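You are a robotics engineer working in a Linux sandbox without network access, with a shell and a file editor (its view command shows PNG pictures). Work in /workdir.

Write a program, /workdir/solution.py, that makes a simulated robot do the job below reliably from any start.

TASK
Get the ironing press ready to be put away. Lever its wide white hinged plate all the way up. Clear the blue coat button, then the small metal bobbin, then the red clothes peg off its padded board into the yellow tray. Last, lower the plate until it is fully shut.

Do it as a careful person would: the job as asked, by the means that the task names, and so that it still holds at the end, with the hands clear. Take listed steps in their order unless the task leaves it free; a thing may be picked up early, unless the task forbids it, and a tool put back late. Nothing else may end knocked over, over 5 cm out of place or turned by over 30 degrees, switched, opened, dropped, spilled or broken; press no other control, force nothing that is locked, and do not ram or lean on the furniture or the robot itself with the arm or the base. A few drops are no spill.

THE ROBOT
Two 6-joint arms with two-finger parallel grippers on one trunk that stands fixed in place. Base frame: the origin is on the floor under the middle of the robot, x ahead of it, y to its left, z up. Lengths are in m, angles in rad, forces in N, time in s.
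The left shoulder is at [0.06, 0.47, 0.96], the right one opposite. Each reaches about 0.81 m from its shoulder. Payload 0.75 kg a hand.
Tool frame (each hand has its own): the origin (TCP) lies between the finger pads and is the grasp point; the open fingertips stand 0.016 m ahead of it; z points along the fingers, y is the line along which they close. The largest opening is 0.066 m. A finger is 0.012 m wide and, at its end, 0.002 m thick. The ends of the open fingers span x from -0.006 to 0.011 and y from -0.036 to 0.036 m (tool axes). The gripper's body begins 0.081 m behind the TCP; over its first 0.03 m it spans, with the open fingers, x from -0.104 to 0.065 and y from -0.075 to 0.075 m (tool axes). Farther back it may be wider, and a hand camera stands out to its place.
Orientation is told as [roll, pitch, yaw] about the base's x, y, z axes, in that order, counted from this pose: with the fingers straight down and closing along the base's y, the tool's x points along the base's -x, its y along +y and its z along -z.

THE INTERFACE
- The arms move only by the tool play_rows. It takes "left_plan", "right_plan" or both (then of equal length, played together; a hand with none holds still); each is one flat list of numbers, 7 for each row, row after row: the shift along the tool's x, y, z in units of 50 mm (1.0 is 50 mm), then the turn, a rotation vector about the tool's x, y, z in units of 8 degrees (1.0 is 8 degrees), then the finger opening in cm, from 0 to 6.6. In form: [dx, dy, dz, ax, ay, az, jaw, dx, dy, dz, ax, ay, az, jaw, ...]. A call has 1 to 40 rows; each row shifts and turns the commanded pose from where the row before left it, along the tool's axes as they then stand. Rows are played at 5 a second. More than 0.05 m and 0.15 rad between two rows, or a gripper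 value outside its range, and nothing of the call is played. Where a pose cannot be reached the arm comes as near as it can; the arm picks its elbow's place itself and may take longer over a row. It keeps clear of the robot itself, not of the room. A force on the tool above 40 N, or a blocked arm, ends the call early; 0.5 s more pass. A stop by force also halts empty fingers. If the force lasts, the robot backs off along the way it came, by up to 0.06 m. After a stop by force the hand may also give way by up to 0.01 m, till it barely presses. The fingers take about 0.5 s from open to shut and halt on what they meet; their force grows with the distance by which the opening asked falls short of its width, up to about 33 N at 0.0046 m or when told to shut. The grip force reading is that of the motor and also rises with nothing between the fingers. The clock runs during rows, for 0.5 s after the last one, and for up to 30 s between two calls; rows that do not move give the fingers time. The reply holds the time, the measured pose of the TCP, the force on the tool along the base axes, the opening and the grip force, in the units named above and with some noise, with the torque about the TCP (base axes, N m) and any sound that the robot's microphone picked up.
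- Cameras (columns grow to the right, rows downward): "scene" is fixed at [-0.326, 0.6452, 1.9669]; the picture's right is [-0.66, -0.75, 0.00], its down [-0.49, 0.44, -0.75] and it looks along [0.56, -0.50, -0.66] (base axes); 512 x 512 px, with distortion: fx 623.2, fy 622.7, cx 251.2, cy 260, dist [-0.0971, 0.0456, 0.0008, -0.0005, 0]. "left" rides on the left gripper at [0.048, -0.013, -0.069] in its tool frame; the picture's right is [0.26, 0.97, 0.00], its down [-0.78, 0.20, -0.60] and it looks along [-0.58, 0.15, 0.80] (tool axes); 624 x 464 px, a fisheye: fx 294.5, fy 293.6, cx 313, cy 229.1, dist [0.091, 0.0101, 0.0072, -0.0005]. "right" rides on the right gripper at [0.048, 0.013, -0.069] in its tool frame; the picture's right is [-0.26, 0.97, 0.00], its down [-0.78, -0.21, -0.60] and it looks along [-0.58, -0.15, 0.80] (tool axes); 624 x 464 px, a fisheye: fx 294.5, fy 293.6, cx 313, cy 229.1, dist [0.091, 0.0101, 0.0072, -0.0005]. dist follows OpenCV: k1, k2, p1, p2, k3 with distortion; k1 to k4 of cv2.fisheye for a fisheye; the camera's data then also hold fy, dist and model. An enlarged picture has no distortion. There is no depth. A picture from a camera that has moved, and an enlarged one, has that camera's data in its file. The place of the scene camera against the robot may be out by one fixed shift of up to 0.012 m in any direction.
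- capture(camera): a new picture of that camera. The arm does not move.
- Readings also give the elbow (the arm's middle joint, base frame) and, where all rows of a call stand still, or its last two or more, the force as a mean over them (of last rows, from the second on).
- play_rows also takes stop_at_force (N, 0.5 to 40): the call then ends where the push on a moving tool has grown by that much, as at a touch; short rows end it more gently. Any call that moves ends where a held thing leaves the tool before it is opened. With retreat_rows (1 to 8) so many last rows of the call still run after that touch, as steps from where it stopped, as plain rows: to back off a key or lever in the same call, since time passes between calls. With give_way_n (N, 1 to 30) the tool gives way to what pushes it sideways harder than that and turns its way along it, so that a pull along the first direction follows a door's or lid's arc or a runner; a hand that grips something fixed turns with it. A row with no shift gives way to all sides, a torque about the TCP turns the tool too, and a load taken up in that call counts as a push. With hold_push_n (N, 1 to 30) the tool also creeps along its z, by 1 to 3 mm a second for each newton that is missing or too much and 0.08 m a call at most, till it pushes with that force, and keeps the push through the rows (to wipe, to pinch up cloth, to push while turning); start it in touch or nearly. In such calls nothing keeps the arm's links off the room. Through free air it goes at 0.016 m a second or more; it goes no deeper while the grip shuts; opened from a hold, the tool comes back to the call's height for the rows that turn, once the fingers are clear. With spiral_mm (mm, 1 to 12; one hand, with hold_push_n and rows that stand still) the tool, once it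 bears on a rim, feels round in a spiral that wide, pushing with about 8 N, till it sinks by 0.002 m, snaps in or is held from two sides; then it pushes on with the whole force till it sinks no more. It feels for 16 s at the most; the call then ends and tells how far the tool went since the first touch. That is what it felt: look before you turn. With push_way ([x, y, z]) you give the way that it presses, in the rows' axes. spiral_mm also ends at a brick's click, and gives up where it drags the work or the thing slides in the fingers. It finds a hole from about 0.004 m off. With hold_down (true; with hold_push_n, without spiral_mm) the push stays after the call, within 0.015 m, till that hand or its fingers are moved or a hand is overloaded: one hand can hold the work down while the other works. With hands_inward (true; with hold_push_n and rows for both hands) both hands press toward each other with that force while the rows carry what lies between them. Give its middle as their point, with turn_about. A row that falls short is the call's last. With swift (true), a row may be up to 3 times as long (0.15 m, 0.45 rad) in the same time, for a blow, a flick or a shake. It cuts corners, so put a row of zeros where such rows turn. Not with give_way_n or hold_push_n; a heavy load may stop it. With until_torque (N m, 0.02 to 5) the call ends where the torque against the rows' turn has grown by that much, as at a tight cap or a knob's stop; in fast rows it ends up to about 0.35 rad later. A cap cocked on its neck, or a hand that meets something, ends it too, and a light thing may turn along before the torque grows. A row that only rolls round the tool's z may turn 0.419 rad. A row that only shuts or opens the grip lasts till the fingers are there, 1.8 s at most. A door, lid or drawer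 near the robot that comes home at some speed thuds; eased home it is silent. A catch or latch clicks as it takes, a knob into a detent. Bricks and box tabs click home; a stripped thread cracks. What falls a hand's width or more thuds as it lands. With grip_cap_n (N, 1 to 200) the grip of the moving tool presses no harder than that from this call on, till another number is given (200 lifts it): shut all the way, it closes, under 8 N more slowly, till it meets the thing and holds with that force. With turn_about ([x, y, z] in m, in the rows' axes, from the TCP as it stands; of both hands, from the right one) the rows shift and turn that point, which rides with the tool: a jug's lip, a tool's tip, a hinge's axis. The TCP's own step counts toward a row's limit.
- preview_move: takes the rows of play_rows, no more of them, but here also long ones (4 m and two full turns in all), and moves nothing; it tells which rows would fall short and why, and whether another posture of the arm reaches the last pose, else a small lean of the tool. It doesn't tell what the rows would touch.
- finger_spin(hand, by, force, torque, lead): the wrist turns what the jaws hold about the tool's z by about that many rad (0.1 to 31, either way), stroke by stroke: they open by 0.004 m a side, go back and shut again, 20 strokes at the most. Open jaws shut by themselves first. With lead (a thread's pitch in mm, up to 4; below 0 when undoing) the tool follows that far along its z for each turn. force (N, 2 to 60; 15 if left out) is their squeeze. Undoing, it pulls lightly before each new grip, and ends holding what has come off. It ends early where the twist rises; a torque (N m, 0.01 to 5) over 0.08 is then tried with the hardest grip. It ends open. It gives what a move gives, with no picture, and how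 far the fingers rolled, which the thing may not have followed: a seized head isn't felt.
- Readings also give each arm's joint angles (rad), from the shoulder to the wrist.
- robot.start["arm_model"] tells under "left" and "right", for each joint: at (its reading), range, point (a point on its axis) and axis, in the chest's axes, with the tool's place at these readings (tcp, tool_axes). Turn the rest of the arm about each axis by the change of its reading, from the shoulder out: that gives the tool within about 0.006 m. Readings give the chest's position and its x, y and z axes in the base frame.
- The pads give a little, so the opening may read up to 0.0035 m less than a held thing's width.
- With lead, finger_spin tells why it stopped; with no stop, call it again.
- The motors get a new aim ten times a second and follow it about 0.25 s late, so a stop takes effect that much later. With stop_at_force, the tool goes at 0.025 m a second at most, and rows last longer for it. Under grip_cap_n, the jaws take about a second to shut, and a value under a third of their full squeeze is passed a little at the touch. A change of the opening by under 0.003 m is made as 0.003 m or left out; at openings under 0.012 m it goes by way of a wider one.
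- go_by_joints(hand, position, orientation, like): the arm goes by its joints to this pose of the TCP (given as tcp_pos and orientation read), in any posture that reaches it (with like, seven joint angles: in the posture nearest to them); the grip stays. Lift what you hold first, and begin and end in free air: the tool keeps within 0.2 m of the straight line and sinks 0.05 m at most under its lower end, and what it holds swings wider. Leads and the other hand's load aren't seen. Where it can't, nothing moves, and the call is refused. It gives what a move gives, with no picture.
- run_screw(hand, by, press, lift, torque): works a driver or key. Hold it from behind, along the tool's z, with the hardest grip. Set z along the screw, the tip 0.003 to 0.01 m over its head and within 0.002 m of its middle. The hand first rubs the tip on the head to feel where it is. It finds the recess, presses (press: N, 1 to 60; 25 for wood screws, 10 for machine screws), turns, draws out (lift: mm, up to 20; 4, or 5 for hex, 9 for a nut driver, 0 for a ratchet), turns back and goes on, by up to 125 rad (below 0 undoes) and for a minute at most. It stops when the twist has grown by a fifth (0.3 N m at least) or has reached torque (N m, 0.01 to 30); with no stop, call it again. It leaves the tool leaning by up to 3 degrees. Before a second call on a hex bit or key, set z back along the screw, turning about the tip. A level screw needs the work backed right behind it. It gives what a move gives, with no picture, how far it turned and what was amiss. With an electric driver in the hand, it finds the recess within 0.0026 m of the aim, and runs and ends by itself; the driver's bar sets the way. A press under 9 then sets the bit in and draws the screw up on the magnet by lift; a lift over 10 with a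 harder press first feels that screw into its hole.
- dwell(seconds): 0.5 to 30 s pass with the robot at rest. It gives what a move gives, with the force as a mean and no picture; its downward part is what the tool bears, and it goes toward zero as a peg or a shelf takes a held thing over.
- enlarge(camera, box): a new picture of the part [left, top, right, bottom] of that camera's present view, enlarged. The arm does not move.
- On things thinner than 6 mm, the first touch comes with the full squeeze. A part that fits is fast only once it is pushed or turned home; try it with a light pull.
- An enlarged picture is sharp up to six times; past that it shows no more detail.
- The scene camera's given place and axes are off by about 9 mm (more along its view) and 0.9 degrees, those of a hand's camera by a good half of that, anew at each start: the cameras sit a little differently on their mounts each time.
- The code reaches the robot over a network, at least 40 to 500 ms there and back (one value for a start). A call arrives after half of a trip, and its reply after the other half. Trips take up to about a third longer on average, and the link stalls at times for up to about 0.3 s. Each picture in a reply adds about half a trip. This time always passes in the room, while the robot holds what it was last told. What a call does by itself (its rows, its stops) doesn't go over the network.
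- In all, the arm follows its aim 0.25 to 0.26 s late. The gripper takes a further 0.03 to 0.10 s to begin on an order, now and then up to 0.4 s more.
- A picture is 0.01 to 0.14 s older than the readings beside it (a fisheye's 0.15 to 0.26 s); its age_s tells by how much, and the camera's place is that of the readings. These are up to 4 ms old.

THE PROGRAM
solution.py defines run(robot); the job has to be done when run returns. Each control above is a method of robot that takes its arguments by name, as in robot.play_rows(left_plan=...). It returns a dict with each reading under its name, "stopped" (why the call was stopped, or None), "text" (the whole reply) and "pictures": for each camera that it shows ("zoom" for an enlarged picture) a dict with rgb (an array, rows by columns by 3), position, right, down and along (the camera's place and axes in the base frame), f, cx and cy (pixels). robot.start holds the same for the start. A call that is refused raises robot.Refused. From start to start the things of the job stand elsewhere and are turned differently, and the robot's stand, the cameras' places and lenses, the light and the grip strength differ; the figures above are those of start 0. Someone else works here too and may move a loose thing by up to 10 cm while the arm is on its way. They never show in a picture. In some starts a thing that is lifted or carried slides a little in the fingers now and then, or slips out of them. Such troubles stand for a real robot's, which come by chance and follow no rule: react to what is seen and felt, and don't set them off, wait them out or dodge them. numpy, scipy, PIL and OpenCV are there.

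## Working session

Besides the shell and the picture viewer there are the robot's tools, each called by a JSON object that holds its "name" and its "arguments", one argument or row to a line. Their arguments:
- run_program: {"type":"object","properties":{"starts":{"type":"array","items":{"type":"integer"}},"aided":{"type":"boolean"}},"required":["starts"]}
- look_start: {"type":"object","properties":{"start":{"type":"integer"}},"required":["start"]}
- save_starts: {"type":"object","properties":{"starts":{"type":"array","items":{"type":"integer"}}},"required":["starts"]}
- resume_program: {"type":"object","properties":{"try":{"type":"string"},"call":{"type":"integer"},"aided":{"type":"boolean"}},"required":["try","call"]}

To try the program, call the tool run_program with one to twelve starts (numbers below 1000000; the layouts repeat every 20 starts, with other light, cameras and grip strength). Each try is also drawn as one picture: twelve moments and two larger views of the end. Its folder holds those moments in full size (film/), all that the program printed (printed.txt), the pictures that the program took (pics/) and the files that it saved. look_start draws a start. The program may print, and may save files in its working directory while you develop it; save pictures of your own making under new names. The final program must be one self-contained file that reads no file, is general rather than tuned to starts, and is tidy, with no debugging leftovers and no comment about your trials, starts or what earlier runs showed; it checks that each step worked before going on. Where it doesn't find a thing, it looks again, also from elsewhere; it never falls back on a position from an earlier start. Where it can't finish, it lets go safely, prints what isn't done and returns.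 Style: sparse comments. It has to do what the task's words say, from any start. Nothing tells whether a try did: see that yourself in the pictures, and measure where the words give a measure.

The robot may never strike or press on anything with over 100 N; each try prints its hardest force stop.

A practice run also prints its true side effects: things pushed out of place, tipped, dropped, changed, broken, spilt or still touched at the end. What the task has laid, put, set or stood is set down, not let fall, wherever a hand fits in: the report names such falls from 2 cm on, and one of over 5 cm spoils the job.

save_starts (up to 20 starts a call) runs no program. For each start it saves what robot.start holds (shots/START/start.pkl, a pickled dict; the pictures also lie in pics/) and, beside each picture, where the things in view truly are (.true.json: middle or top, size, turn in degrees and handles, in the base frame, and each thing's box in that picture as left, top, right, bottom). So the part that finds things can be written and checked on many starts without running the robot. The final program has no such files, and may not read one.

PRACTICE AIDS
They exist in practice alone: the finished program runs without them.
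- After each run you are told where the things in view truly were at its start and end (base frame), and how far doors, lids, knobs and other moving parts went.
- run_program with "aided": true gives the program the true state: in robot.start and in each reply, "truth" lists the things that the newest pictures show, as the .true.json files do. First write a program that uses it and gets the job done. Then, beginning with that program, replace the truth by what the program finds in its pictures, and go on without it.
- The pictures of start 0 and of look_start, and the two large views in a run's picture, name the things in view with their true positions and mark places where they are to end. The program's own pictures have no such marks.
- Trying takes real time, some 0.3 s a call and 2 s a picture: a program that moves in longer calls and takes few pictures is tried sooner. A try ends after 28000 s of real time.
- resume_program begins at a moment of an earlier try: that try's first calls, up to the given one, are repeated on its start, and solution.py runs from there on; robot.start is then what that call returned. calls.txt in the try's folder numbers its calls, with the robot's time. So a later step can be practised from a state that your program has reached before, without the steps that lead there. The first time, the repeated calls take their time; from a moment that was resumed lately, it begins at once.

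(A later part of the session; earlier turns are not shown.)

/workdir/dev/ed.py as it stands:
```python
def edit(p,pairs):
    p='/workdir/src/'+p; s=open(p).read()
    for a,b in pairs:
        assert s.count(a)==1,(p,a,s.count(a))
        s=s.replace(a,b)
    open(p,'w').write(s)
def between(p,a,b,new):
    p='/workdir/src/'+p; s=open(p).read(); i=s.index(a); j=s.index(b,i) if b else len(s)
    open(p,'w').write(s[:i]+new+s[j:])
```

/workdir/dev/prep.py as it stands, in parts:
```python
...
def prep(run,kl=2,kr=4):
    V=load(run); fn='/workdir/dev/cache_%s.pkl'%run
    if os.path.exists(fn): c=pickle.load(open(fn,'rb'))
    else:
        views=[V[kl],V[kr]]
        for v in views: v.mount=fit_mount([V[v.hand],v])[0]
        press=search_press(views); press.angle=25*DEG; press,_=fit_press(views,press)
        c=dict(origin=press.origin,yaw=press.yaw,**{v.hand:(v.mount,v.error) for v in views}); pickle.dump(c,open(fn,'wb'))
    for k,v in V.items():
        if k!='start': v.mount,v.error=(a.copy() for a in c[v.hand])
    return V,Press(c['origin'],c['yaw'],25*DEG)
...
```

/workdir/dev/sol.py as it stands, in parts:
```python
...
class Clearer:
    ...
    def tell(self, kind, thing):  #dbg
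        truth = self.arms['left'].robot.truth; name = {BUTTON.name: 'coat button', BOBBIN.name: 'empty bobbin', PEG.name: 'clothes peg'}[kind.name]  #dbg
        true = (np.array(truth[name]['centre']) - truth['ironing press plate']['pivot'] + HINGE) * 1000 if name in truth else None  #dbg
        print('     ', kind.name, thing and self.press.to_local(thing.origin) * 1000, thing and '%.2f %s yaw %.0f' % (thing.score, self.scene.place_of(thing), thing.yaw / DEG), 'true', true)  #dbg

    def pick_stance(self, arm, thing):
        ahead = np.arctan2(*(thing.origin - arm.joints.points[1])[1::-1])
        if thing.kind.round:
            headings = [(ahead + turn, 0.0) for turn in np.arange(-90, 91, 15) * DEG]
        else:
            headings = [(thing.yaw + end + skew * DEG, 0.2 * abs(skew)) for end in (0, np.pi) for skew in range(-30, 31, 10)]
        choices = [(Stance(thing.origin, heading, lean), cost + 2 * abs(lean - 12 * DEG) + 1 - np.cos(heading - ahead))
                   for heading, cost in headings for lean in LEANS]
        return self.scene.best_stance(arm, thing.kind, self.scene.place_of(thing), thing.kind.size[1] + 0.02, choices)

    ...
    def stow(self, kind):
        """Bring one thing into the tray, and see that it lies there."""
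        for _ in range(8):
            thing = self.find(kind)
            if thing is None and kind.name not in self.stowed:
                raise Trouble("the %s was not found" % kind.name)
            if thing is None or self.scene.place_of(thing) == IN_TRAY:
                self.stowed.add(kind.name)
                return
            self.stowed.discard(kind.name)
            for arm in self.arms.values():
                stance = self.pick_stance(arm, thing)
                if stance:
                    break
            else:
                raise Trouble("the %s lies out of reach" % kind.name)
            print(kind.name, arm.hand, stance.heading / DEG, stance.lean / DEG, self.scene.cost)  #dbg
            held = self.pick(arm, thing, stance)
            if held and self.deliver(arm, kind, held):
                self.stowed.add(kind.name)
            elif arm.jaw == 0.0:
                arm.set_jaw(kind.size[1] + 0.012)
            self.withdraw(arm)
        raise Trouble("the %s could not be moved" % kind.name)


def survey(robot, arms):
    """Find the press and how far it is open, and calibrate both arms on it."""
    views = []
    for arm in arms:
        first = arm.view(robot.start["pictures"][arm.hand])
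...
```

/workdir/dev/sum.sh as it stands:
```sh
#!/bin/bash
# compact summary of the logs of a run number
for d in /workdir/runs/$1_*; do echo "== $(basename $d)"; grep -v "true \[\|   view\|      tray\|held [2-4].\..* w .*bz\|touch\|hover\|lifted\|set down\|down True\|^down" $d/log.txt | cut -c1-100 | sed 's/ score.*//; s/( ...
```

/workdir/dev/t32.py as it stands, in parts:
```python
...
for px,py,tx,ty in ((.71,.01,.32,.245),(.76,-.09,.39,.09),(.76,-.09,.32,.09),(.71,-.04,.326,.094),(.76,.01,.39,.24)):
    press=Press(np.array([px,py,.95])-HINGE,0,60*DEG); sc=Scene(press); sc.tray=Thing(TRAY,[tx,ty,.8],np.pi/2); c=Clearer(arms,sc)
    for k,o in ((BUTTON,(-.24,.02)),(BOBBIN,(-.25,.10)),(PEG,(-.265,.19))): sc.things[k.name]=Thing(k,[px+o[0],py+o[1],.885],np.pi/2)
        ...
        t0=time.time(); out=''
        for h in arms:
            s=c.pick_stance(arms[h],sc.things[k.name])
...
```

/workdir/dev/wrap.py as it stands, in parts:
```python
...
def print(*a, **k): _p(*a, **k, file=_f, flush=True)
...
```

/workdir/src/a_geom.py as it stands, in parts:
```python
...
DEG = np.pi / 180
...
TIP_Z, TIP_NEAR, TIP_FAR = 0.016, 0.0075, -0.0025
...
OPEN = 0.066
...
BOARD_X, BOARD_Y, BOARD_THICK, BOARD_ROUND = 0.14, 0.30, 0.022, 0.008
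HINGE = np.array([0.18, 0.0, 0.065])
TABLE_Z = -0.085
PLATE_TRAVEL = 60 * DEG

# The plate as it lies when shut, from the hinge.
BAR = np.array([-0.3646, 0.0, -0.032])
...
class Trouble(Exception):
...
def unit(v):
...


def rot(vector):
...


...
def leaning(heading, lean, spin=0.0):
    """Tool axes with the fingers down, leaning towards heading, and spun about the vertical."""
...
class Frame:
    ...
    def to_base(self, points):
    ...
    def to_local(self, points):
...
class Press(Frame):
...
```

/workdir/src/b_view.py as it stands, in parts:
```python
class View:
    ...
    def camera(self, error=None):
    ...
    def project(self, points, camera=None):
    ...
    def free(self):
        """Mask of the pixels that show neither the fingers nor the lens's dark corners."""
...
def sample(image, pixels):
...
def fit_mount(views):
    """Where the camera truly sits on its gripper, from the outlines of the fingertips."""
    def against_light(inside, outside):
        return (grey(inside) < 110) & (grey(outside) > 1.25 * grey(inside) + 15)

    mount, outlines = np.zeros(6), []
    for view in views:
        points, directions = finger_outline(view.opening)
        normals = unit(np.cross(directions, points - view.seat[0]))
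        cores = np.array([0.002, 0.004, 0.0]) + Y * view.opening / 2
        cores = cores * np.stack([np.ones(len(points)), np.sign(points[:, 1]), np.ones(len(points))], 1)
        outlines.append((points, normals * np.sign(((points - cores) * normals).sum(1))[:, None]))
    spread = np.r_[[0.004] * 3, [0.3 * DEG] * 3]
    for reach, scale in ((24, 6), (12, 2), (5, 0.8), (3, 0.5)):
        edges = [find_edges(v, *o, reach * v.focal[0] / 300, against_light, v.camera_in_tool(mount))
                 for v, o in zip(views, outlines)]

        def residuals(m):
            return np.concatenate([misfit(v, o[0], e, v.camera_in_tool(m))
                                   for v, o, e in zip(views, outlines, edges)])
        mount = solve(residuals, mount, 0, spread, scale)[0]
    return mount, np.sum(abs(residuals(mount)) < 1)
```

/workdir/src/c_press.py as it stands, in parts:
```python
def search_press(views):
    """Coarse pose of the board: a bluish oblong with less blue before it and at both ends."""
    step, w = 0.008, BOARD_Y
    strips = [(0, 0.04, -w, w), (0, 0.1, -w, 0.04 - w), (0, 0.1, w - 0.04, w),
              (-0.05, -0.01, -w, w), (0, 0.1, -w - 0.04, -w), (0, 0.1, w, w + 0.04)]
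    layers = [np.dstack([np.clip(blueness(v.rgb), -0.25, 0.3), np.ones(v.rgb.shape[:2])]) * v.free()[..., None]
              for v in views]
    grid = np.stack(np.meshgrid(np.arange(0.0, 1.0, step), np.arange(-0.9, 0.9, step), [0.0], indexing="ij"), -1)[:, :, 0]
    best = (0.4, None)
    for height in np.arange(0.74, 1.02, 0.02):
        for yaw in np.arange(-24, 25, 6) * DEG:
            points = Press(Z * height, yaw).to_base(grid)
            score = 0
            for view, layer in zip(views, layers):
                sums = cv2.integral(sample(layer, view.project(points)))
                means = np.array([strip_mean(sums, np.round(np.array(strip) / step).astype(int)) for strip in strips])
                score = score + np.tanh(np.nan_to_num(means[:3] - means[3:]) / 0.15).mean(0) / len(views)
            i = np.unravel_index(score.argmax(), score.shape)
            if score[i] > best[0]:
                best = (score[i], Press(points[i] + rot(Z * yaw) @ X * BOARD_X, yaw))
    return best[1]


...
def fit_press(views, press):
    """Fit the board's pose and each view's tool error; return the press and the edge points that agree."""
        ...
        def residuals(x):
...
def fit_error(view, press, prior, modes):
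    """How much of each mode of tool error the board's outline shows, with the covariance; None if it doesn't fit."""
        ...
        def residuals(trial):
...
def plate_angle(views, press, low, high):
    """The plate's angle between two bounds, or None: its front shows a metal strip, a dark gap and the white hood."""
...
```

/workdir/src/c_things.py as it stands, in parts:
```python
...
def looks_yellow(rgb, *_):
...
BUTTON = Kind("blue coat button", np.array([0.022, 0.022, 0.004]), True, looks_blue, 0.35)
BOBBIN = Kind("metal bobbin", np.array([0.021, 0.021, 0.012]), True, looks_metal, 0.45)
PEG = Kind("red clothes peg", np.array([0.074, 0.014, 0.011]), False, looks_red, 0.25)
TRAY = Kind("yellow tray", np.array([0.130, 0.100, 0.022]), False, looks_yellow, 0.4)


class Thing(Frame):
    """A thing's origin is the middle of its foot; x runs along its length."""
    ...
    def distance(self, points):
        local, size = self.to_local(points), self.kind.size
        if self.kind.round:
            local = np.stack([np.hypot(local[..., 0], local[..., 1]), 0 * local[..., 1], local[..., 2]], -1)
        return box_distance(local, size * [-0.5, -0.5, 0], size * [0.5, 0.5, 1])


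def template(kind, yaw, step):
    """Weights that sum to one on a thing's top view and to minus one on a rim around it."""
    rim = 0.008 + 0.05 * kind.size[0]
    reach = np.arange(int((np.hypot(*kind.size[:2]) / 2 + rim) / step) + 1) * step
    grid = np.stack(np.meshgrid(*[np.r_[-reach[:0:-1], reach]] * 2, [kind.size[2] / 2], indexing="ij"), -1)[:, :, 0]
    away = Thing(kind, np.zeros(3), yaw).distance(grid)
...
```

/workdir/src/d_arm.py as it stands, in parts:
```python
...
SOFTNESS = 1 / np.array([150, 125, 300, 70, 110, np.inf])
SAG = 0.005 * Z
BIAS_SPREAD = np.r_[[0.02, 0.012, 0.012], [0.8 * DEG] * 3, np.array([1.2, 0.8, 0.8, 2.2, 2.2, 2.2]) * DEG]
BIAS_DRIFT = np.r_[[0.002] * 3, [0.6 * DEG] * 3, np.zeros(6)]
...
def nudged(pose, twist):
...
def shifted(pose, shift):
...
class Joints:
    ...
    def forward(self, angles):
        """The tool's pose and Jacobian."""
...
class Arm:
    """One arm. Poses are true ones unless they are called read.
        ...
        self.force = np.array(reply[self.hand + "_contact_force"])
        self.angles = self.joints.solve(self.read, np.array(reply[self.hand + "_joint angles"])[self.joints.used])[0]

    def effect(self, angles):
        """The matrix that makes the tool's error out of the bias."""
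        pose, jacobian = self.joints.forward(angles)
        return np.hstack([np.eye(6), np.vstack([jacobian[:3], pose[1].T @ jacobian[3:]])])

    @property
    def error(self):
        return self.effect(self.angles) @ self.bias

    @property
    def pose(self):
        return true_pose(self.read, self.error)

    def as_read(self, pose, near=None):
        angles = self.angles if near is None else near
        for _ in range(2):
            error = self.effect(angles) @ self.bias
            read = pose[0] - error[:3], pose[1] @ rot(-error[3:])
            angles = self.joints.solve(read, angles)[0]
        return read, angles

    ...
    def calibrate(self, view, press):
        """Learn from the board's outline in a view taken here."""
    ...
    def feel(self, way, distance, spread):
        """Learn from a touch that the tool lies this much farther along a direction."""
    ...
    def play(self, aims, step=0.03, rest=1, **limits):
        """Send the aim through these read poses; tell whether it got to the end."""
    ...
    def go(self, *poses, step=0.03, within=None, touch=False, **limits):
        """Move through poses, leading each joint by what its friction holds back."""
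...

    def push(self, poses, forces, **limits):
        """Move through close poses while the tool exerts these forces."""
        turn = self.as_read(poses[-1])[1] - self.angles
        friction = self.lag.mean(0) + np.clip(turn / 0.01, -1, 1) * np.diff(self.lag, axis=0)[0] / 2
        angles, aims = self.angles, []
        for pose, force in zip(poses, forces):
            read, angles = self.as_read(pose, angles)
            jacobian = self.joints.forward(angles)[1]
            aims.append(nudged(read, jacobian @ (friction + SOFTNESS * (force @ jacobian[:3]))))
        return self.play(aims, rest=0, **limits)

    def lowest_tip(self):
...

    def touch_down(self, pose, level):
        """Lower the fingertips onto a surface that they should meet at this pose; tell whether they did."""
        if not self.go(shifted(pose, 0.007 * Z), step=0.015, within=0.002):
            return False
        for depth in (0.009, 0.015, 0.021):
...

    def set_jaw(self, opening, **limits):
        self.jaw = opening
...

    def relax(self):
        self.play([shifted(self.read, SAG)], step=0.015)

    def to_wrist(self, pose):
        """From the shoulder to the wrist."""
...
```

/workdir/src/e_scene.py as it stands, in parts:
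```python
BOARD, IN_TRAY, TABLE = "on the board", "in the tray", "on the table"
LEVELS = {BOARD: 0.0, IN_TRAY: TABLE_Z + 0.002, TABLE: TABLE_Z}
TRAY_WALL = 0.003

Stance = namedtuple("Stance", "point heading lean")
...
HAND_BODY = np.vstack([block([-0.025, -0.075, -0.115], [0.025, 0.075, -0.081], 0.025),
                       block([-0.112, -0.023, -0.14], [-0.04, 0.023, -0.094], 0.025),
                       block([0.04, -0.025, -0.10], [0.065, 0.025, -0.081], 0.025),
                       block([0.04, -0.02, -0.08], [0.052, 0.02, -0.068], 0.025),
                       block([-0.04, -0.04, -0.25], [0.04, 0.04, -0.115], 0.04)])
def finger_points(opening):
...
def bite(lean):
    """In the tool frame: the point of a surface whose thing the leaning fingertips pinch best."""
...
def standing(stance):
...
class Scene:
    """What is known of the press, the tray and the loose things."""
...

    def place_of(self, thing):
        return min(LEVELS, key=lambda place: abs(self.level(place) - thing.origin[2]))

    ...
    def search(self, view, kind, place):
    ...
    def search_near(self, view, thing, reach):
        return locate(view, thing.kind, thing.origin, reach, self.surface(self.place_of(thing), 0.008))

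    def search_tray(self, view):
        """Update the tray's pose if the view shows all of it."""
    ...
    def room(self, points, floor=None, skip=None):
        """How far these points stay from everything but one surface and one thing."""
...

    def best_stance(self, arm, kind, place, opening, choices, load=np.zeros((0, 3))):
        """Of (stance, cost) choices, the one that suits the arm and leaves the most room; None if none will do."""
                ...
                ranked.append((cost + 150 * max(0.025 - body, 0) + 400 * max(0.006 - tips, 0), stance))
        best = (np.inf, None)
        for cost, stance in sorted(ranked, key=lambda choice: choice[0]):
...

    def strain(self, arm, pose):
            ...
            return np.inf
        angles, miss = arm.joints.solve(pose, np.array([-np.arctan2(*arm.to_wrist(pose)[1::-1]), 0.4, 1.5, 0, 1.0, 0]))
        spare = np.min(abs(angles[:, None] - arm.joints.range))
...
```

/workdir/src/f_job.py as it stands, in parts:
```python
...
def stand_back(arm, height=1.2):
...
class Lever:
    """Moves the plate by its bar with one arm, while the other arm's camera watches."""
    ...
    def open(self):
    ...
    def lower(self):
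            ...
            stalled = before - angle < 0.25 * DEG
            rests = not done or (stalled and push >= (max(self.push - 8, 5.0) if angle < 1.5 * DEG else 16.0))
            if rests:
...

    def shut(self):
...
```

```bash
cd /workdir; cp -r src dev/src_018; for s in 0 1 7 10; do echo == $s; grep -v "true \[\|   view\|      tray\|held [2-4].\..* w .*bz\|hover\|lifted\|^down" runs/018_start$s/log.txt | cut -c1-92 | sed 's/ score.*//; s/(the readings.*//; s/: the force.*//; s/\(\.[0-9]\)[0-9]\{5,\}/\1/g' | sed 's/^goal [0-9.]* //; s/ F \[.*\]//' ; done | head -210
```

```text
== 0
press [583.3   7.8 883.4] -0.6 25.0
   look: expected 25.0 seen 24.5 true 24.4
   shift [ 1.4 67.1  0.8]
push 15.6 sw 0.81 held 52.2 true 52.0 w 0.0124 1.15 bz 0.887
push 15.4 sw 0.94 held 55.1 true 54.8 w 0.0119 1.18 bz 0.887
   look: expected 55.1 seen 55.0 true 54.8
relaxed held 55.1 true 54.8 w 0.0119 1.18 bz 0.887
   look: expected 55.0 seen 55.0 true 54.8
grip 0.71 held 55.0 true 54.8 w 0.0143 1.05 bz 0.887
   look: expected 55.0 seen 55.0 true 54.8
   shift [ 0.6 60.1  0.6]
push 15.4 sw 0.72 held 55.4 true 55.2 w 0.0143 1.06 bz 0.887
   look: expected 55.4 seen 55.4 true 55.2
push 14.9 sw 0.85 held 58.3 true 58.0 w 0.014 1.08 bz 0.887
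   look: expected 55.4 seen 58.3 true 58.0
push 15.1 sw 0.95 held 60.4 true 60.0 w 0.0138 1.09 bz 0.887
   look: expected 58.3 seen 60.0 true 60.0
relaxed held 60.2 true 60.0 w 0.0135 1.09 bz 0.887
left held 54.7 true 60.0 w 0.0497 1.43 bz 0.887
   look: expected 60.0 seen 60.1 true 60.0
blue coat button left -43.6 28.0 0.5
      touch 0.009 [ 3.5 -1.2  2.5] tip 2.4 [ 4.1 -3.6 18. ]
   landed: along -6.7 across -1.8 miss [ 3.5 -1.3  0. ]
      touch 0.009 [ 3.6 -0.8  0.3] tip 0.3 [ 6.6 -5.5 16.6]
   landed: along -1.8 across -1.1 miss [ 2.1 -0.4  0. ]
   width 0.0205
   set down in the tray [-191.6  251.4  -83. ] -15.5 16.0 1.7
      touch 0.009 [ 5.2 -0.4  1.2] tip 1.1 [-1.4 -0.9 21.8]
   down True 0.0205 [0.6, 0.27, 2.14, -0.2, 0.47, 0.45]
   yellow 1.00 of 47
metal bobbin left -38.3 12.0 2.5e-05
      touch 0.009 [1.3 1.4 1.5] tip 1.4 [ 0.2 -0.5 14.9]
   landed: along -0.2 across -1.8 miss [1.2 1.8 0. ]
   width 0.0197
   set down in the tray [-190.1  222.5  -83. ] -14.6 12.0 1.5
      touch 0.009 [ 4.7 -2.2  1.2] tip 1.0 [-0.1 -1.  18.1]
   down True 0.0194 [0.66, 0.34, 2.0, -0.16, 0.6, 0.48]
   yellow 0.92 of 36
red clothes peg left 270.0 12.0 0.5
      touch 0.009 [ 0.8  0.  -4. ] tip -4.2 [-2.8  1.8  9.6]
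      touch 0.015 [ 1.2  0.1 -4. ] tip -4.2 [ 7.4  0.1 20.7]
   landed: along 7.5 across 0.3 miss [2.2 0.  0. ]
      touch 0.009 [ 2.2 -0.8  0.1] tip -0.0 [11.3 -3.2 17. ]
   landed: along -1.9 across -0.7 miss [ 1.2 -0.9  0. ]
   width 0.0132
   set down in the tray [-207.9  206.   -83. ] -14.7 12.0 1.9
      touch 0.009 [ 4.4 -2.2  2. ] tip 1.8 [ 0.8 -2.  21.6]
   down True 0.0132 [0.74, 0.32, 2.04, -0.25, 0.58, 0.65]
   yellow 1.00 of 24
grip 1.12 held 60.2 true 59.6 w 0.0143 1.25 bz 0.806
   look: expected 60.0 seen 60.1 true 59.6
   shift [ 1.1 67.5  0.9]
press 2 held 2.8 true 2.5 w 0.0132 1.63 bz 0.806
press 2 held 1.2 true 1.0 w 0.0132 1.64 bz 0.806
press 2 held 0.3 true -0.0 w 0.013 1.64 bz 0.806
press 2 held 0.2 true -0.0 w 0.013 1.64 bz 0.806
press 5 held 0.2 true -0.0 w 0.013 1.64 bz 0.806
press 8 held 0.1 true -0.0 w 0.013 1.64 bz 0.806
relaxed held 0.3 true -0.0 w 0.0127 1.64 bz 0.806
left held 1.2 true -0.0 w 0.0497 1.71 bz 0.806
   look: expected 0.1 seen 1.0 true -0.0
== 1
press [517.4 -30.  878.8] 2.1 25.9
   look: expected 25.9 seen 26.2 true 24.6
   shift [ 2.  64.2  5.2]
push 15.8 sw 0.48 held 50.6 true 49.3 w 0.014 1.32 bz 0.887
push 15.8 sw 0.57 held 53.6 true 52.2 w 0.0137 1.34 bz 0.887
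   look: expected 53.6 seen 52.4 true 52.3
push 15.9 sw 0.66 held 56.5 true 55.1 w 0.0135 1.36 bz 0.887
   look: expected 52.4 seen 55.2 true 55.1
push 16.1 sw 0.76 held 59.4 true 57.8 w 0.0133 1.37 bz 0.887
   look: expected 55.2 seen 58.0 true 57.9
push 16.2 sw 0.86 held 61.6 true 59.8 w 0.0131 1.40 bz 0.887
   look: expected 58.0 seen 59.9 true 59.8
relaxed held 61.6 true 59.9 w 0.013 1.40 bz 0.887
left held 56.7 true 59.9 w 0.0501 1.60 bz 0.887
   look: expected 59.9 seen 59.9 true 59.9
blue coat button left -50.5 20.0 0.2
      touch 0.009 [ 1.  -1.2 -0. ] tip -0.1 [ 16.1 -17.3  16.3]
   landed: along -1.4 across -0.3 miss [ 1.2 -1.4  0. ]
   width 0.0205
   set down in the tray [-186.4  101.6  -83. ] -36.1 24.0 1.4
      touch 0.009 [ 4.8 -3.1  2.9] tip 2.9 [ 1.1 -3.2 16.7]
   down True 0.0205 [0.98, 0.48, 1.8, -0.23, 0.47, 0.63]
   yellow 1.00 of 39
metal bobbin left -46.1 12.0 5.1e-06
      touch 0.009 [ 2.1  0.  -1.4] tip -1.7 [ 7.2 -6.9 17.4]
   landed: along 0.3 across -1.2 miss [2.6 0.1 0. ]
   width 0.0202
   set down in the tray [-177.9  154.1  -83. ] 4.6 12.0 1.8
      touch 0.009 [3.3 0.2 1.8] tip 1.7 [-6.2  6.8 19.5]
   down True 0.0199 [0.92, 0.49, 1.72, -0.18, 0.82, 1.2]
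   yellow 0.98 of 36
red clothes peg left 270.0 12.0 0.4
      touch 0.009 [ 1.7 -0.6 -1.3] tip -1.5 [ 2.3 -0.1 15.5]
   landed: along -0.2 across -1.4 miss [ 2.4 -0.7  0. ]
   width 0.0133
   set down in the tray [-212.6  141.9  -83. ] -14.9 12.0 2.7
      touch 0.009 [ 5.  -4.5  9.1] tip 8.9 [-1.9  4.7 27. ]
   down True 0.0133 [0.98, 0.42, 1.81, -0.12, 0.72, 0.9]
   yellow 0.99 of 29
grip 0.68 held 61.1 true 59.6 w 0.0147 1.34 bz 0.806
   look: expected 59.9 seen 59.2 true 59.6
   shift [ -8.5  66.2 -10.4]
press 2 held 2.8 true 2.2 w 0.0129 1.94 bz 0.806
press 2 held 1.6 true 0.9 w 0.0127 1.94 bz 0.806
press 2 held 0.7 true -0.0 w 0.0127 1.94 bz 0.806
press 2 held 0.7 true -0.0 w 0.0127 1.94 bz 0.806
press 5 held 0.6 true -0.0 w 0.0127 1.93 bz 0.806
press 8 held 0.6 true -0.0 w 0.0126 1.93 bz 0.806
  [133] STOP stopped in row 4 (right hand)
press 11 held 0.7 true -0.0 w 0.0123 1.93 bz 0.806
relaxed held 0.7 true -0.0 w 0.0123 1.93 bz 0.806
left held 2.5 true -0.0 w 0.0503 1.96 bz 0.806
   look: expected 0.7 seen 0.6 true -0.0
== 7
press [549.   -5.8 880.2] -1.4 25.2
   look: expected 25.2 seen 24.6 true 24.5
   shift [ 3.6 62.8 -1.1]
push 12.7 sw 0.61 held 51.2 true 51.1 w 0.0124 1.12 bz 0.887
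push 12.6 sw 0.70 held 54.4 true 54.3 w 0.0122 1.12 bz 0.887
   look: expected 54.4 seen 53.8 true 54.3
push 12.3 sw 0.81 held 57.4 true 57.2 w 0.0119 1.14 bz 0.887
   look: expected 53.8 seen 56.9 true 57.3
push 12.3 sw 0.94 held 60.4 true 60.0 w 0.0117 1.16 bz 0.887
   look: expected 56.9 seen 59.8 true 60.0
  [31] STOP stopped in row 1 (right hand)
relaxed held 60.3 true 60.0 w 0.0115 1.16 bz 0.887
left held 56.9 true 60.0 w 0.0497 1.43 bz 0.887
   look: expected 59.8 seen 59.7 true 60.0
blue coat button left -46.5 20.0 0.3
      touch 0.009 [ 3.3 -0.1  2.1] tip 1.8 [ 1.   0.5 14.2]
   landed: along -4.7 across -2.2 miss [ 3.3 -0.3  0. ]
      touch 0.009 [ 2.1 -1.6  0.3] tip 0.2 [  9.  -10.   18.3]
   landed: along -1.7 across 0.7 miss [ 0.6 -1.7  0. ]
   width 0.0203
   set down in the tray [-191.4  137.   -83. ] -46.6 20.0 1.4
      touch 0.009 [ 3.8 -3.9  2.3] tip 2.2 [-4.2  3.5 17.8]
   down True 0.0203 [0.93, 0.32, 2.08, -0.22, 0.32, 0.21]
   yellow 1.00 of 41
metal bobbin left -41.4 12.0 2.2e-05
      touch 0.009 [ 1.6  0.5 -1.6] tip -2.0 [ 4.2 -1.9 15.4]
   landed: along 1.0 across -0.8 miss [1.8 0.2 0. ]
   width 0.0202
   set down in the tray [-192.8  187.5  -83. ] -26.6 16.0 1.5
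      touch 0.009 [ 4.7 -3.9  1.8] tip 1.6 [-0.4  0.5 18.8]
   down True 0.02 [0.89, 0.26, 2.16, -0.38, 0.4, 0.67]
   yellow 1.00 of 37
red clothes peg left 270.0 12.0 0.5
      touch 0.009 [ 1.7 -0.3 -1.8] tip -2.0 [-10.6   7.8   9.4]
   landed: along 1.2 across -1.7 miss [ 1.7 -0.8  0. ]
   width 0.0131
   set down in the tray [-224.9  153.7  -83. ] -66.2 12.0 2.1
      touch 0.009 [ 4.9 -4.4  1.5] tip 1.3 [-1.2  2.2 23.8]
   down True 0.0131 [0.92, 0.29, 2.09, 0.02, 0.48, -0.33]
   yellow 0.59 of 26
   set down in the tray [-208.1  170.6  -83. ] -26.3 12.0 1.8
      touch 0.009 [ 5.6 -2.5  0.6] tip 0.5 [-1.3 -0.4 23.2]
   down True 0.0131 [0.94, 0.29, 2.09, -0.29, 0.52, 0.64]
   yellow 1.00 of 24
grip 0.92 held 60.1 true 59.7 w 0.0137 1.28 bz 0.806
   look: expected 59.7 seen 59.7 true 59.7
   shift [ 0.3 64.4 -0.7]
press 2 held 4.1 true 3.7 w 0.0131 1.70 bz 0.806
press 2 held 3.1 true 2.8 w 0.0131 1.70 bz 0.806
press 2 held 2.3 true 1.9 w 0.013 1.70 bz 0.806
press 2 held 1.3 true 1.0 w 0.013 1.71 bz 0.806
press 2 held 0.5 true 0.1 w 0.013 1.71 bz 0.806
press 2 held 0.4 true -0.0 w 0.013 1.71 bz 0.806
press 5 held 0.4 true -0.0 w 0.013 1.71 bz 0.806
relaxed held 0.4 true -0.0 w 0.013 1.71 bz 0.806
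left held 3.1 true -0.0 w 0.0499 1.75 bz 0.806
   look: expected 0.4 seen 1.1 true -0.0
== 10
press [572.1  15.2 878. ] 0.0 25.5
   look: expected 25.5 seen 25.4 true 24.4
   shift [ 2.4 65.8  4.7]
push 14.1 sw 0.72 held 51.2 true 50.3 w 0.0122 1.15 bz 0.887
push 13.8 sw 0.84 held 54.2 true 53.1 w 0.012 1.16 bz 0.887
   look: expected 54.2 seen 53.4 true 53.2
push 13.8 sw 0.97 held 57.1 true 55.8 w 0.0118 1.19 bz 0.887
   look: expected 53.4 seen 56.1 true 55.8
push 14.0 sw 1.18 held 59.6 true 58.1 w 0.0114 1.19 bz 0.887
   look: expected 56.1 seen 58.4 true 58.1
  [31] STOP stopped in row 5 (right hand)
push 14.8 sw 1.20 held 61.4 true 60.0 w 0.0112 1.11 bz 0.887
   look: expected 58.4 seen 60.2 true 60.0
relaxed held 61.4 true 60.0 w 0.0112 1.11 bz 0.887
left held 57.6 true 60.0 w 0.0503 1.47 bz 0.887
   look: expected 60.0 seen 60.2 true 60.0
blue coat button left -43.8 24.0 0.4
      touch 0.009 [-1.1 -1.5  0.1] tip 0.1 [-8.   4.8  7.8]
   landed: along -0.4 across 1.8 miss [-1.  -1.6  0. ]
   width 0.0203
   set down in the tray [-170.7  183.9  -83. ] 1.8 24.0 1.7
      touch 0.009 [ 2.7 -1.5  2.1] tip 2.0 [-7.   4.4 17.4]
   down True 0.0203 [0.77, 0.41, 1.92, -0.52, 0.61, 1.25]
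   yellow 1.00 of 37
metal bobbin left -38.6 12.0 4.3e-05
      touch 0.009 [ 0.9 -0.4 -0.8] tip -0.9 [-13.9   9.9   5.9]
   landed: along 0.0 across -0.3 miss [ 1.2 -0.7  0. ]
   width 0.0199
   set down in the tray [-171.1  224.4  -83. ] 2.5 12.0 1.5
      touch 0.009 [ 5.1 -0.9  1.9] tip 1.7 [ 2.4 -2.1 20.3]
   down True 0.0188 [0.62, 0.39, 1.89, -0.16, 0.72, 0.82]
   yellow 1.00 of 37
red clothes peg left 270.0 12.0 0.5
      touch 0.009 [ 2.4 -0.4 -0.6] tip -0.9 [ 0.4  1.3 14.4]
   landed: along -0.1 across -1.5 miss [ 3.  -0.6  0. ]
```

```bash
cd /workdir/dev; python3 - <<'E'
from ed import *
between('d_arm.py',"    def go(","    def push(",'''    def go(self, *poses, step=0.03, within=None, touch=False):
        """Move through poses, leading each joint by what its friction holds back."""
        for _ in range(4):
            aims, angles, lead = [], self.angles, self.lead()
            for pose in poses:
                before, (goal, angles) = angles, self.as_read(pose, angles)
                lead = np.where(abs(angles - before) > 0.0015, np.where(angles > before, self.lag[1], self.lag[0]), lead)
                aims.append(nudged(goal, self.joints.forward(angles)[1] @ lead))
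            if not self.play(aims, step):
                return False
            if not touch:
                lead = self.lead()
                ways = [lead < self.lag.mean(0), lead > self.lag.mean(0)] & (abs(self.angles - before) > 0.004)
                self.lag += 0.5 * ways * (lead - self.lag)
            if within is None or np.linalg.norm(self.read[0] - goal[0]) < within:
                break
            poses = poses[-1:]
        return True

''')
between('d_arm.py',"    def touch_down(","    def set_jaw(",'''    def touch_down(self, pose, level, tolerance):
        """Lower the fingertips onto the level that they should meet at this pose; tell whether they did.

        The aim sinks on the way the arm yields, so that the tips press straight down and drag nothing.
        """
        if not self.go(shifted(pose, 0.007 * Z), step=0.015, within=0.002):
            return False
        jacobian = self.joints.forward(self.angles)[1]
        sink = jacobian @ (SOFTNESS * jacobian[2])
        via = [pose]
        for depth in (0.008, 0.014, 0.020):
            if not self.go(*via, nudged(pose, -depth * sink / sink[2]), step=0.005, touch=True):
                return False
            print('      touch', depth, (self.pose[0] - pose[0]) * 1000, 'tip %.1f' % (1000 * (self.lowest_tip() - level)), self.force)  #dbg
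            if self.pose[0][2] - pose[0][2] + depth > 0.005:
                return self.lowest_tip() - level < tolerance
            via = []
        return False

''')
edit('d_arm.py',[('''    def relax(self):
        self.play([shifted(self.read, SAG)], step=0.015)

''',''),("SAG = 0.005 * Z\n",""),
("    def push(self, poses, forces, **limits):","    def push(self, poses, forces):"),("self.play(aims, rest=0, **limits)","self.play(aims, rest=0)")])
edit('e_scene.py',[("IN_TRAY: TABLE_Z + 0.002","IN_TRAY: TABLE_Z + 0.004"),("TRAY_WALL = 0.003","TRAY_WALL = 0.004")])
between('e_scene.py',"    def best_stance","        best = (np.inf, None)",'''    def best_stance(self, arm, kind, place, opening, choices, load=None):
        """Of (stance, cost) choices, the one that suits the arm and leaves the most room; None if none will do."""
        fingers, ranked = finger_points(opening), []
        for stance, cost in choices:
            tcp, axes = standing(stance)
            body = self.room(tcp + HAND_BODY @ axes.T, None, kind.name)
            tips = self.room(tcp + fingers @ axes.T, place, kind.name)
            held = 1.0 if load is None else self.room(tcp + load @ axes.T, place, kind.name)
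            if body > 0.003 and min(tips, held) > -0.003:
                lack = np.maximum([0.03 - body, 0.014 - body, 0.006 - tips, 0.014 - held], 0)
                ranked.append((cost + lack @ [30, 150, 400, 300], stance))
''')
edit('f_job.py',[("max(self.push - 8, 5.0)","max(self.push - 11, 5.0)")])
E
cat > ../src/g_clear.py <<'E'
CARRY_HEIGHT = 0.028
LEANS = np.arange(0, 53, 4) * DEG
# Hand, place in the press's frame, heading and lean.
VIEWPOINTS = (("left", (-0.26, 0.22, 0.16), -35, 10), ("left", (-0.20, 0.10, 0.14), -20, 15),
              ("left", (-0.22, 0.28, 0.14), -55, 10), ("left", (-0.34, 0.28, 0.16), -45, 0),
              ("right", (-0.24, -0.15, 0.16), 35, 10))


class Clearer:
    """Moves loose things from the open press into the tray."""

    def __init__(self, arms, press):
        self.arms, self.press, self.scene = {arm.hand: arm for arm in arms}, press, Scene(press)
        self.stowed = set()

    def make_way(self, arm):
        for other in self.arms.values():
            if other is not arm and other.side * other.pose[0][1] < 0.33:
                other.go((np.array([0.28, other.side * 0.4, 1.16]), leaning(-other.side * 20 * DEG, 10 * DEG)))

    def look(self, arm):
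        view = arm.view()
        arm.calibrate(view, self.press)
        return view

    def views(self):
        """Pictures of the board and the tray, each from another place."""
        for hand, place, heading, lean in VIEWPOINTS:
            arm = self.arms[hand]
            self.make_way(arm)
            arm.jaw = OPEN
            arm.go((self.press.to_base(place), leaning(self.press.yaw + heading * DEG, lean * DEG)))
            view = self.look(arm)
            print('   view', place, fit_error.n)  #dbg
            self.scene.search_tray(view)
            if self.scene.tray:
                yield view
        if not self.scene.tray:
            raise Trouble("the tray was not found")

    def find(self, kind):
        """Look where the thing should be, then elsewhere; note on the way where the others lie."""
        scene, strays, found = self.scene, [], None
        scene.things.pop(kind.name, None)
        for view in self.views():
            for other in LOOSE:
                thing = scene.search(view, other, IN_TRAY if other.name in self.stowed else BOARD)
                thing = thing and scene.search_near(view, thing, 0.01)
                self.tell(other, thing)  #dbg
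                if thing:
                    scene.things[other.name] = thing
            if kind.name in scene.things:
                return scene.things[kind.name]
            for thing in filter(None, [scene.search(view, kind, place) for place in LEVELS]):
                self.tell(kind, thing)  #dbg
                if thing.score > kind.least_score + 0.15 or any(s.distance(thing.origin) < 0.005 for s in strays):
                    found = max(found or thing, thing, key=lambda t: t.score)
                strays.append(thing)
            if found and kind.name not in self.stowed:
                break
        return found

    def tell(self, kind, thing):  #dbg
        truth = self.arms['left'].robot.truth; name = {BUTTON.name: 'coat button', BOBBIN.name: 'empty bobbin', PEG.name: 'clothes peg'}[kind.name]  #dbg
        true = (np.array(truth[name]['centre']) - truth['ironing press plate']['pivot'] + HINGE) * 1000 if name in truth else []  #dbg
        print('     ', kind.name, thing and self.press.to_local(thing.origin) * 1000, thing and '%.2f %s yaw %.0f' % (thing.score, self.scene.place_of(thing), thing.yaw / DEG), 'true', true)  #dbg

    def pick_stance(self, arm, thing):
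        ahead = arm.heading_to(thing.origin)
        if thing.kind.round:
            headings = [(ahead + turn, 0.0) for turn in np.arange(-90, 91, 15) * DEG]
        else:
            headings = [(thing.yaw + end + skew * DEG, 0.15 * abs(skew)) for end in (0, np.pi) for skew in range(-30, 31, 10)]
        choices = [(Stance(thing.origin, heading, lean), cost + 2 * abs(lean - 12 * DEG) + 1 - np.cos(heading - ahead))
                   for heading, cost in headings for lean in LEANS]
        return self.scene.best_stance(arm, thing.kind, self.scene.place_of(thing), thing.kind.size[1] + 0.02, choices)

    def set_down_stance(self, arm, kind, held, place):
        """Round things go to the tray's far corners, which leaves the near side to the long one."""
        if place == IN_TRAY:
            spots = [[x, y, 0] for x in (-0.034, -0.025, -0.012, 0, 0.012, 0.025, 0.034) for y in (-0.019, -0.011, 0, 0.011, 0.019)]
            away = spots @ self.scene.tray.axes.T @ self.press.axes[:, 0]
            costs = 3 - 50 * np.abs(spots)[:, 0] - 70 * away if kind.round else 0 * away
            spots = self.scene.tray.to_base(spots)
        else:
            spots = self.press.to_base([[x, y, 0] for x in (-0.10, -0.06) for y in (-0.04, 0, 0.04, 0.08, 0.12)])
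            costs = np.zeros(len(spots))
        spots[:, 2] = self.scene.level(place)
        ahead = arm.heading_to(spots.mean(0))
        choices = [(Stance(spot, ahead + turn, lean), cost + 80 * kind.size[0] * abs(lean - held.lean) + (1 - np.cos(turn)) / 2)
                   for spot, cost in zip(spots, costs) for turn in np.arange(-75, 76, 15) * DEG for lean in LEANS[::2]
                   if abs(lean - held.lean) < 33 * DEG]
        load = Thing(kind, np.zeros(3), 0.0).outline() @ leaning(0, held.lean) + bite(held.lean)
        return self.scene.best_stance(arm, kind, place, kind.size[1] + 0.004, choices, load)

    def raised(self, pose, height):
        """The pose with its tips this high above the board. Over the board it rises along the slope of the plate."""
        tip = self.press.to_local(pose[0] + pose[1] @ [TIP_NEAR, 0, TIP_Z])
        back = 0.6 * max(min(tip[0] + BOARD_X, height - tip[2]), 0)
        return shifted(pose, self.press.axes @ [-back, 0, height - tip[2]])

    def before_plate(self, pose):
        """The pose drawn back to the board's front edge, where the hand can turn freely."""
        return shifted(pose, -self.press.axes[:, 0] * max(self.press.to_local(pose[0])[0] + BOARD_X - 0.02, 0))

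    def clear_above(self, arm):
        above = self.raised(arm.pose, CARRY_HEIGHT)
        return above if above[0][2] > arm.pose[0][2] else arm.pose

    def pick(self, arm, thing, stance, least_width):
        """Come down around the thing, centre on it and pinch it; return the stance, or None if that failed."""
        kind, scene, place, level = thing.kind, self.scene, self.scene.place_of(thing), thing.origin[2]
        self.make_way(arm)
        arm.jaw = kind.size[1] + 0.022
        above = self.raised(standing(stance), CARRY_HEIGHT)
        if not arm.go(shifted(self.before_plate(above), 0.03 * Z), above,
                      self.raised(standing(stance), LEVELS[place] + CARRY_HEIGHT)):
            return None
        hover, hover_angles = self.look(arm), arm.angles
        print('   hover', fit_error.n, np.round(arm.angles, 2).tolist())  #dbg
        skew, miss = stance.heading - thing.yaw, np.zeros(3)
        thing = scene.search_near(hover, thing, 0.02)
        self.tell(kind, thing)  #dbg
        for leeway in (1, 1, 1.5, 2):
            if thing is None:
                return None
            turn = 0.0 if kind.round else (thing.yaw + skew - stance.heading + np.pi / 2) % np.pi - np.pi / 2
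            stance = Stance(thing.origin, stance.heading + turn * (abs(turn) > 4 * DEG), stance.lean)
            if abs(turn) > 25 * DEG or not arm.touch_down(shifted(standing(stance), -miss), level, 0.009):
                return None
            arm.feel(Z, level - arm.lowest_tip(), 0.0005)
            hover.error = arm.effect(hover_angles) @ arm.bias
            thing = scene.search_near(arm.view(), thing, 0.02) or scene.search_near(hover, thing, 0.02)
            self.tell(kind, thing)  #dbg
            if thing:
                tcp, axes = arm.pose
                landed = np.r_[(tcp + axes @ bite(stance.lean))[:2], level]
                along, across, _ = (thing.origin - landed) @ rot(Z * stance.heading)
                print('   landed: along %.1f across %.1f' % (along * 1000, across * 1000), 'miss', (landed - stance.point) * 1000)  #dbg
                if abs(along) < leeway * (0.0022 if kind.round else 0.004) and abs(across) < leeway * 0.003:
                    arm.set_jaw(0.0, grip_cap_n=18)
                    print('   width', arm.width)  #dbg
                    return stance if least_width < arm.width < kind.size[1] + 0.008 else None
                miss += 0.5 * (landed - stance.point)
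        return None

    def carry(self, arm, stance):
        """Bring the held thing over a stance, keeping low."""
        start, hover = self.clear_above(arm), self.raised(standing(stance), CARRY_HEIGHT)
        return arm.go(start, self.before_plate(start), self.before_plate(hover), hover, step=0.02)

    def tray_stayed(self, arm, tray):
        """Look for the tray with a full hand, which stays level; tell whether it is where it was."""
        tcp, axes = arm.pose
        for back, rise in ((0, 0), (0.04, 0.02), (0.10, 0.06)):
            if back:
                arm.go((tcp + back * unit(axes[:, 0] * [1, 1, 0]) + rise * Z, axes), step=0.02)
            if self.scene.search_tray(self.look(arm)):
                break
        now = self.scene.tray
        return np.linalg.norm(now.origin - tray.origin) < 0.006 and abs(np.sin(now.yaw - tray.yaw)) < 0.1

    def over_tray(self, arm, thing):
        """Whether the floor around the held thing is yellow."""
        view = arm.view()
        ring = thing.origin + 0.017 * rot(np.outer(np.arange(0, 2 * np.pi, 0.1), Z)) @ X
        sight = ring + np.linspace(0, 0.2, 6)[:, None, None] * (view.camera()[0] - ring)
        bare = np.min([other.distance(sight) for other in (thing, *self.scene.things.values())], (0, 1)) > 0.003
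        pixels = view.project(ring)
        yellow = looks_yellow(sample(view.rgb, pixels))[bare & (sample(view.free(), pixels) > 0.99)]
        print('   yellow %.2f of %d' % (yellow.sum() / max(len(yellow), 1), len(yellow)))  #dbg
        return yellow.sum() >= 0.4 * len(yellow)

    def deliver(self, arm, kind, held):
        """Set the held thing down in the tray, or else on the board; tell whether it went into the tray."""
        scene = self.scene
        scene.things.pop(kind.name, None)
        arm.go(shifted(arm.pose, 0.006 * Z), self.raised(standing(held), CARRY_HEIGHT), step=0.012)
        for attempt in range(8):
            if arm.empty:
                print('   LOST IT')  #dbg
                return False
            place, stance = IN_TRAY, attempt < 6 and self.set_down_stance(arm, kind, held, IN_TRAY)
            if not stance:
                place, stance = BOARD, self.set_down_stance(arm, kind, held, BOARD)
            if not stance:
                place, stance = scene.place_at(held.point), held
            print('   set down', place, self.press.to_local(stance.point) * 1000, scene.tray.to_local(stance.point)[:2] * 1000, '%.0f %.0f %.1f' % (stance.heading / DEG, stance.lean / DEG, scene.cost), arm.width)  #dbg
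            if not self.carry(arm, stance) or (place == IN_TRAY and not self.tray_stayed(arm, scene.tray)) or arm.empty:
                continue
            pose = standing(stance)
            if not arm.go(self.raised(pose, CARRY_HEIGHT), self.raised(pose, LEVELS[place] + CARRY_HEIGHT), step=0.02):
                continue
            landed = arm.touch_down(pose, stance.point[2], 0.005 + 0.002 * attempt)
            print('   down', landed, arm.width, np.round(arm.angles, 2).tolist())  #dbg
            if landed and not arm.empty and (place != IN_TRAY or self.over_tray(arm, Thing(kind, stance.point, stance.heading))):
                self.release(arm, kind)
                return place == IN_TRAY
        if not arm.empty:
            self.carry(arm, held)
            arm.touch_down(standing(held), held.point[2], np.inf)
        return False

    def release(self, arm, kind):
        arm.set_jaw(max(arm.width, kind.size[1]) + 0.007)
        arm.go(shifted(arm.pose, 0.008 * Z), step=0.008)

    def stow(self, kind):
        """Bring one thing into the tray, and see that it lies there."""
        for attempt in range(9):
            thing = self.find(kind)
            if thing is None and kind.name not in self.stowed:
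                raise Trouble("the %s was not found" % kind.name)
            if thing is None or self.scene.place_at(thing.origin) == IN_TRAY:
                self.stowed.add(kind.name)
                return
            self.stowed.discard(kind.name)
            for arm in self.arms.values():
                stance = self.pick_stance(arm, thing)
                if stance:
                    break
            else:
                raise Trouble("the %s lies out of reach" % kind.name)
            print(kind.name, arm.hand, '%.0f %.0f %.1f' % (stance.heading / DEG, stance.lean / DEG, self.scene.cost))  #dbg
            held = self.pick(arm, thing, stance, (0.7 if attempt < 3 else 0.3) * kind.size[1])
            if held and self.deliver(arm, kind, held):
                self.stowed.add(kind.name)
            elif arm.jaw == 0.0:
                self.release(arm, kind)
            above = self.clear_above(arm)
            arm.go(above, shifted(self.before_plate(above), 0.02 * Z), step=0.02)
        raise Trouble("the %s could not be moved" % kind.name)


E
cat > ../src/z_run.py <<'E'
def survey(robot, arms):
    """Find the press and how far it is open, and calibrate both arms on it."""
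    firsts = [arm.view(robot.start["pictures"][arm.hand]) for arm in arms]
    for height in (1.2, 1.26, 1.15):
        views = []
        for arm, first in zip(arms, firsts):
            stand_back(arm, height)
            views.append(arm.view())
            arm.mount = views[-1].mount = fit_mount([first, views[-1]])
        press = search_press(views)
        if press is None:
            continue
        press, support = fit_press(views, press)
        press.angle = plate_angle(views, press, -3 * DEG, PLATE_TRAVEL + 5 * DEG)
        print('press', press.origin * 1000, '%.1f' % (press.yaw / DEG), press.angle and '%.1f' % (press.angle / DEG), support, arms[0].mount[:3] * 1000)  #dbg
        if support > 60 and press.angle is not None:
            for arm, view in zip(arms, views):
                arm.calibrate(view, press)
            return press
    raise Trouble("the press was not found")


def run(robot):
    arms = left, right = Arm(robot, "left"), Arm(robot, "right")
    to_do = ["raise the plate"] + ["put the %s into the tray" % kind.name for kind in LOOSE] + ["shut the plate"]
    try:
        press = survey(robot, arms)
        lever, clearer = Lever(right, left, press), Clearer(arms, press)
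        lever.open()
        to_do.pop(0)
        for kind in LOOSE:
            clearer.stow(kind)
            to_do.pop(0)
        clearer.confirm()
        for arm in arms:
            stand_back(arm)
        lever.shut()
        print("Done: the button, the bobbin and the peg are in the tray, and the press is shut.")
    except (Trouble, robot.Refused) as trouble:
        print("Stopped because %s. Not done: %s." % (trouble, "; ".join(to_do)))
E
python3 - <<'E'
from ed import *
edit('g_clear.py',[("self.scene.place_of(thing), thing.yaw","self.scene.place_at(thing.origin), thing.yaw"),
 ("thing.kind, self.scene.place_of(thing), thing.kind.size[1] + 0.02, choices)","thing.kind, self.scene.place_at(thing.origin), thing.kind.size[1] + 0.02, choices)"),
 ("self.scene, self.scene.place_of(thing), thing.origin[2]","self.scene, self.scene.place_at(thing.origin), thing.origin[2]"),
 ('''        raise Trouble("the %s could not be moved" % kind.name)
''','''        raise Trouble("the %s could not be moved" % kind.name)

    def confirm(self):
        """Before the plate comes down, see that the earlier things still lie in the tray."""
        for kind in LOOSE[:-1]:
            self.stow(kind)
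''')])
edit('e_scene.py',[('''    def place_of(self, thing):
        return min(LEVELS, key=lambda place: abs(self.level(place) - thing.origin[2]))''','''    def place_at(self, point):
        return min(LEVELS, key=lambda place: abs(self.level(place) - point[2]))'''),("self.place_of(thing)","self.place_at(thing.origin)"),
 ("[-np.arctan2(*arm.to_wrist(pose)[1::-1]), 0.4, 1.5, 0, 1.0, 0]","[-arm.heading_to(pose[0]), 0.4, 1.5, 0, 1.0, 0]")])
edit('c_things.py',[("looks_yellow, 0.4)\n","looks_yellow, 0.4)\nLOOSE = BUTTON, BOBBIN, PEG\n"),
 ('''size * [0.5, 0.5, 1])
''','''size * [0.5, 0.5, 1])

    def outline(self):
        """Points around the thing's foot and top."""
        size, turns = self.kind.size, np.arange(8) * np.pi / 4
        ring = rot(np.outer(turns, Z)) @ X if self.kind.round else np.array([[x, y, 0] for x in np.linspace(-1, 1, 7) for y in (-1, 1)])
        return self.to_base(np.vstack([ring * size / 2, ring * size / 2 + size * Z]))
''')])
edit('d_arm.py',[("    def as_read(self",'''    @property
    def empty(self):
        return self.width < 0.0015

    def as_read(self'''),("    def to_wrist(self",'''    def heading_to(self, point):
        return np.arctan2(*(point - self.joints.points[1])[1::-1])

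    def to_wrist(self''')])
edit('b_view.py',[("    return mount, np.sum(abs(residuals(mount)) < 1)","    return mount")])
edit('c_press.py',[("Press(points[i] + rot(Z * yaw) @ X * BOARD_X, yaw))","Press(points[i] + rot(Z * yaw) @ X * BOARD_X, yaw, AJAR))")])
edit('a_geom.py',[("PLATE_TRAVEL = 60 * DEG\n","PLATE_TRAVEL = 60 * DEG\nAJAR = 25 * DEG  # assumed for what the plate hides, until its angle is measured\n")])
E
sed -i 's/fit_mount(\[V\[v.hand\],v\])\[0\]/fit_mount([V[v.hand],v])/' prep.py
sed -i 's/sc=Scene(press); sc.tray/c=Clearer(arms.values(),press); sc=c.scene; sc.tray/; s/; c=Clearer(arms,sc)//; s/for h in arms:/for h in ["left"]:/' t32.py; python3 t32.py; cd ..; bash dev/build.sh dev
```

```text
0.71 0.01 0.32 0.245 button  | left pick -47 16 c0.2 put [-34. -19.] -41 16 c0.5 1.3s
0.71 0.01 0.32 0.245 bobbin  | left pick -42 12 c0.0 put [ 25. -19.] -11 8 c0.7 1.1s
0.71 0.01 0.32 0.245 es peg  | left pick 270 12 c0.6 put [-12.  11.] -86 8 c2.1 1.2s
0.76 -0.09 0.39 0.09 button  | left pick -50 44 c1.4 put [-25. -19.] -19 32 c1.2 1.0s
0.76 -0.09 0.39 0.09 bobbin  | left pick -46 28 c0.6 put [ 25. -19.] -4 24 c0.9 1.3s
0.76 -0.09 0.39 0.09 es peg  | left pick 270 12 c0.5 put [-0. 19.] -79 8 c2.5 1.2s
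0.76 -0.09 0.32 0.09 button  | left pick -50 44 c1.4 put [-34. -19.] -41 24 c0.7 1.0s
0.76 -0.09 0.32 0.09 bobbin  | left pick -46 28 c0.6 put [ 25. -19.] -41 16 c0.9 1.4s
0.76 -0.09 0.32 0.09 es peg  | left pick 270 12 c0.5 put [-12.  11.] -86 8 c1.6 1.2s
0.71 -0.04 0.326 0.094 button  | left pick -50 24 c0.5 put [-34. -19.] -40 24 c0.4 1.4s
0.71 -0.04 0.326 0.094 bobbin  | left pick -46 12 c0.0 put [ 25. -19.] -10 8 c0.9 1.2s
0.71 -0.04 0.326 0.094 es peg  | left pick 270 12 c0.5 put [-0. 19.] -85 8 c2.1 1.2s
0.76 0.01 0.39 0.24 button  | left pick -44 24 c0.4 put [-25. -19.] -5 24 c0.8 1.3s
0.76 0.01 0.39 0.24 bobbin  | left pick -39 12 c0.1 put [ 25. -19.] -5 16 c0.7 1.2s
0.76 0.01 0.39 0.24 es peg  | left pick 270 12 c0.7 put [-0. 19.] -80 8 c2.5 1.2s
```

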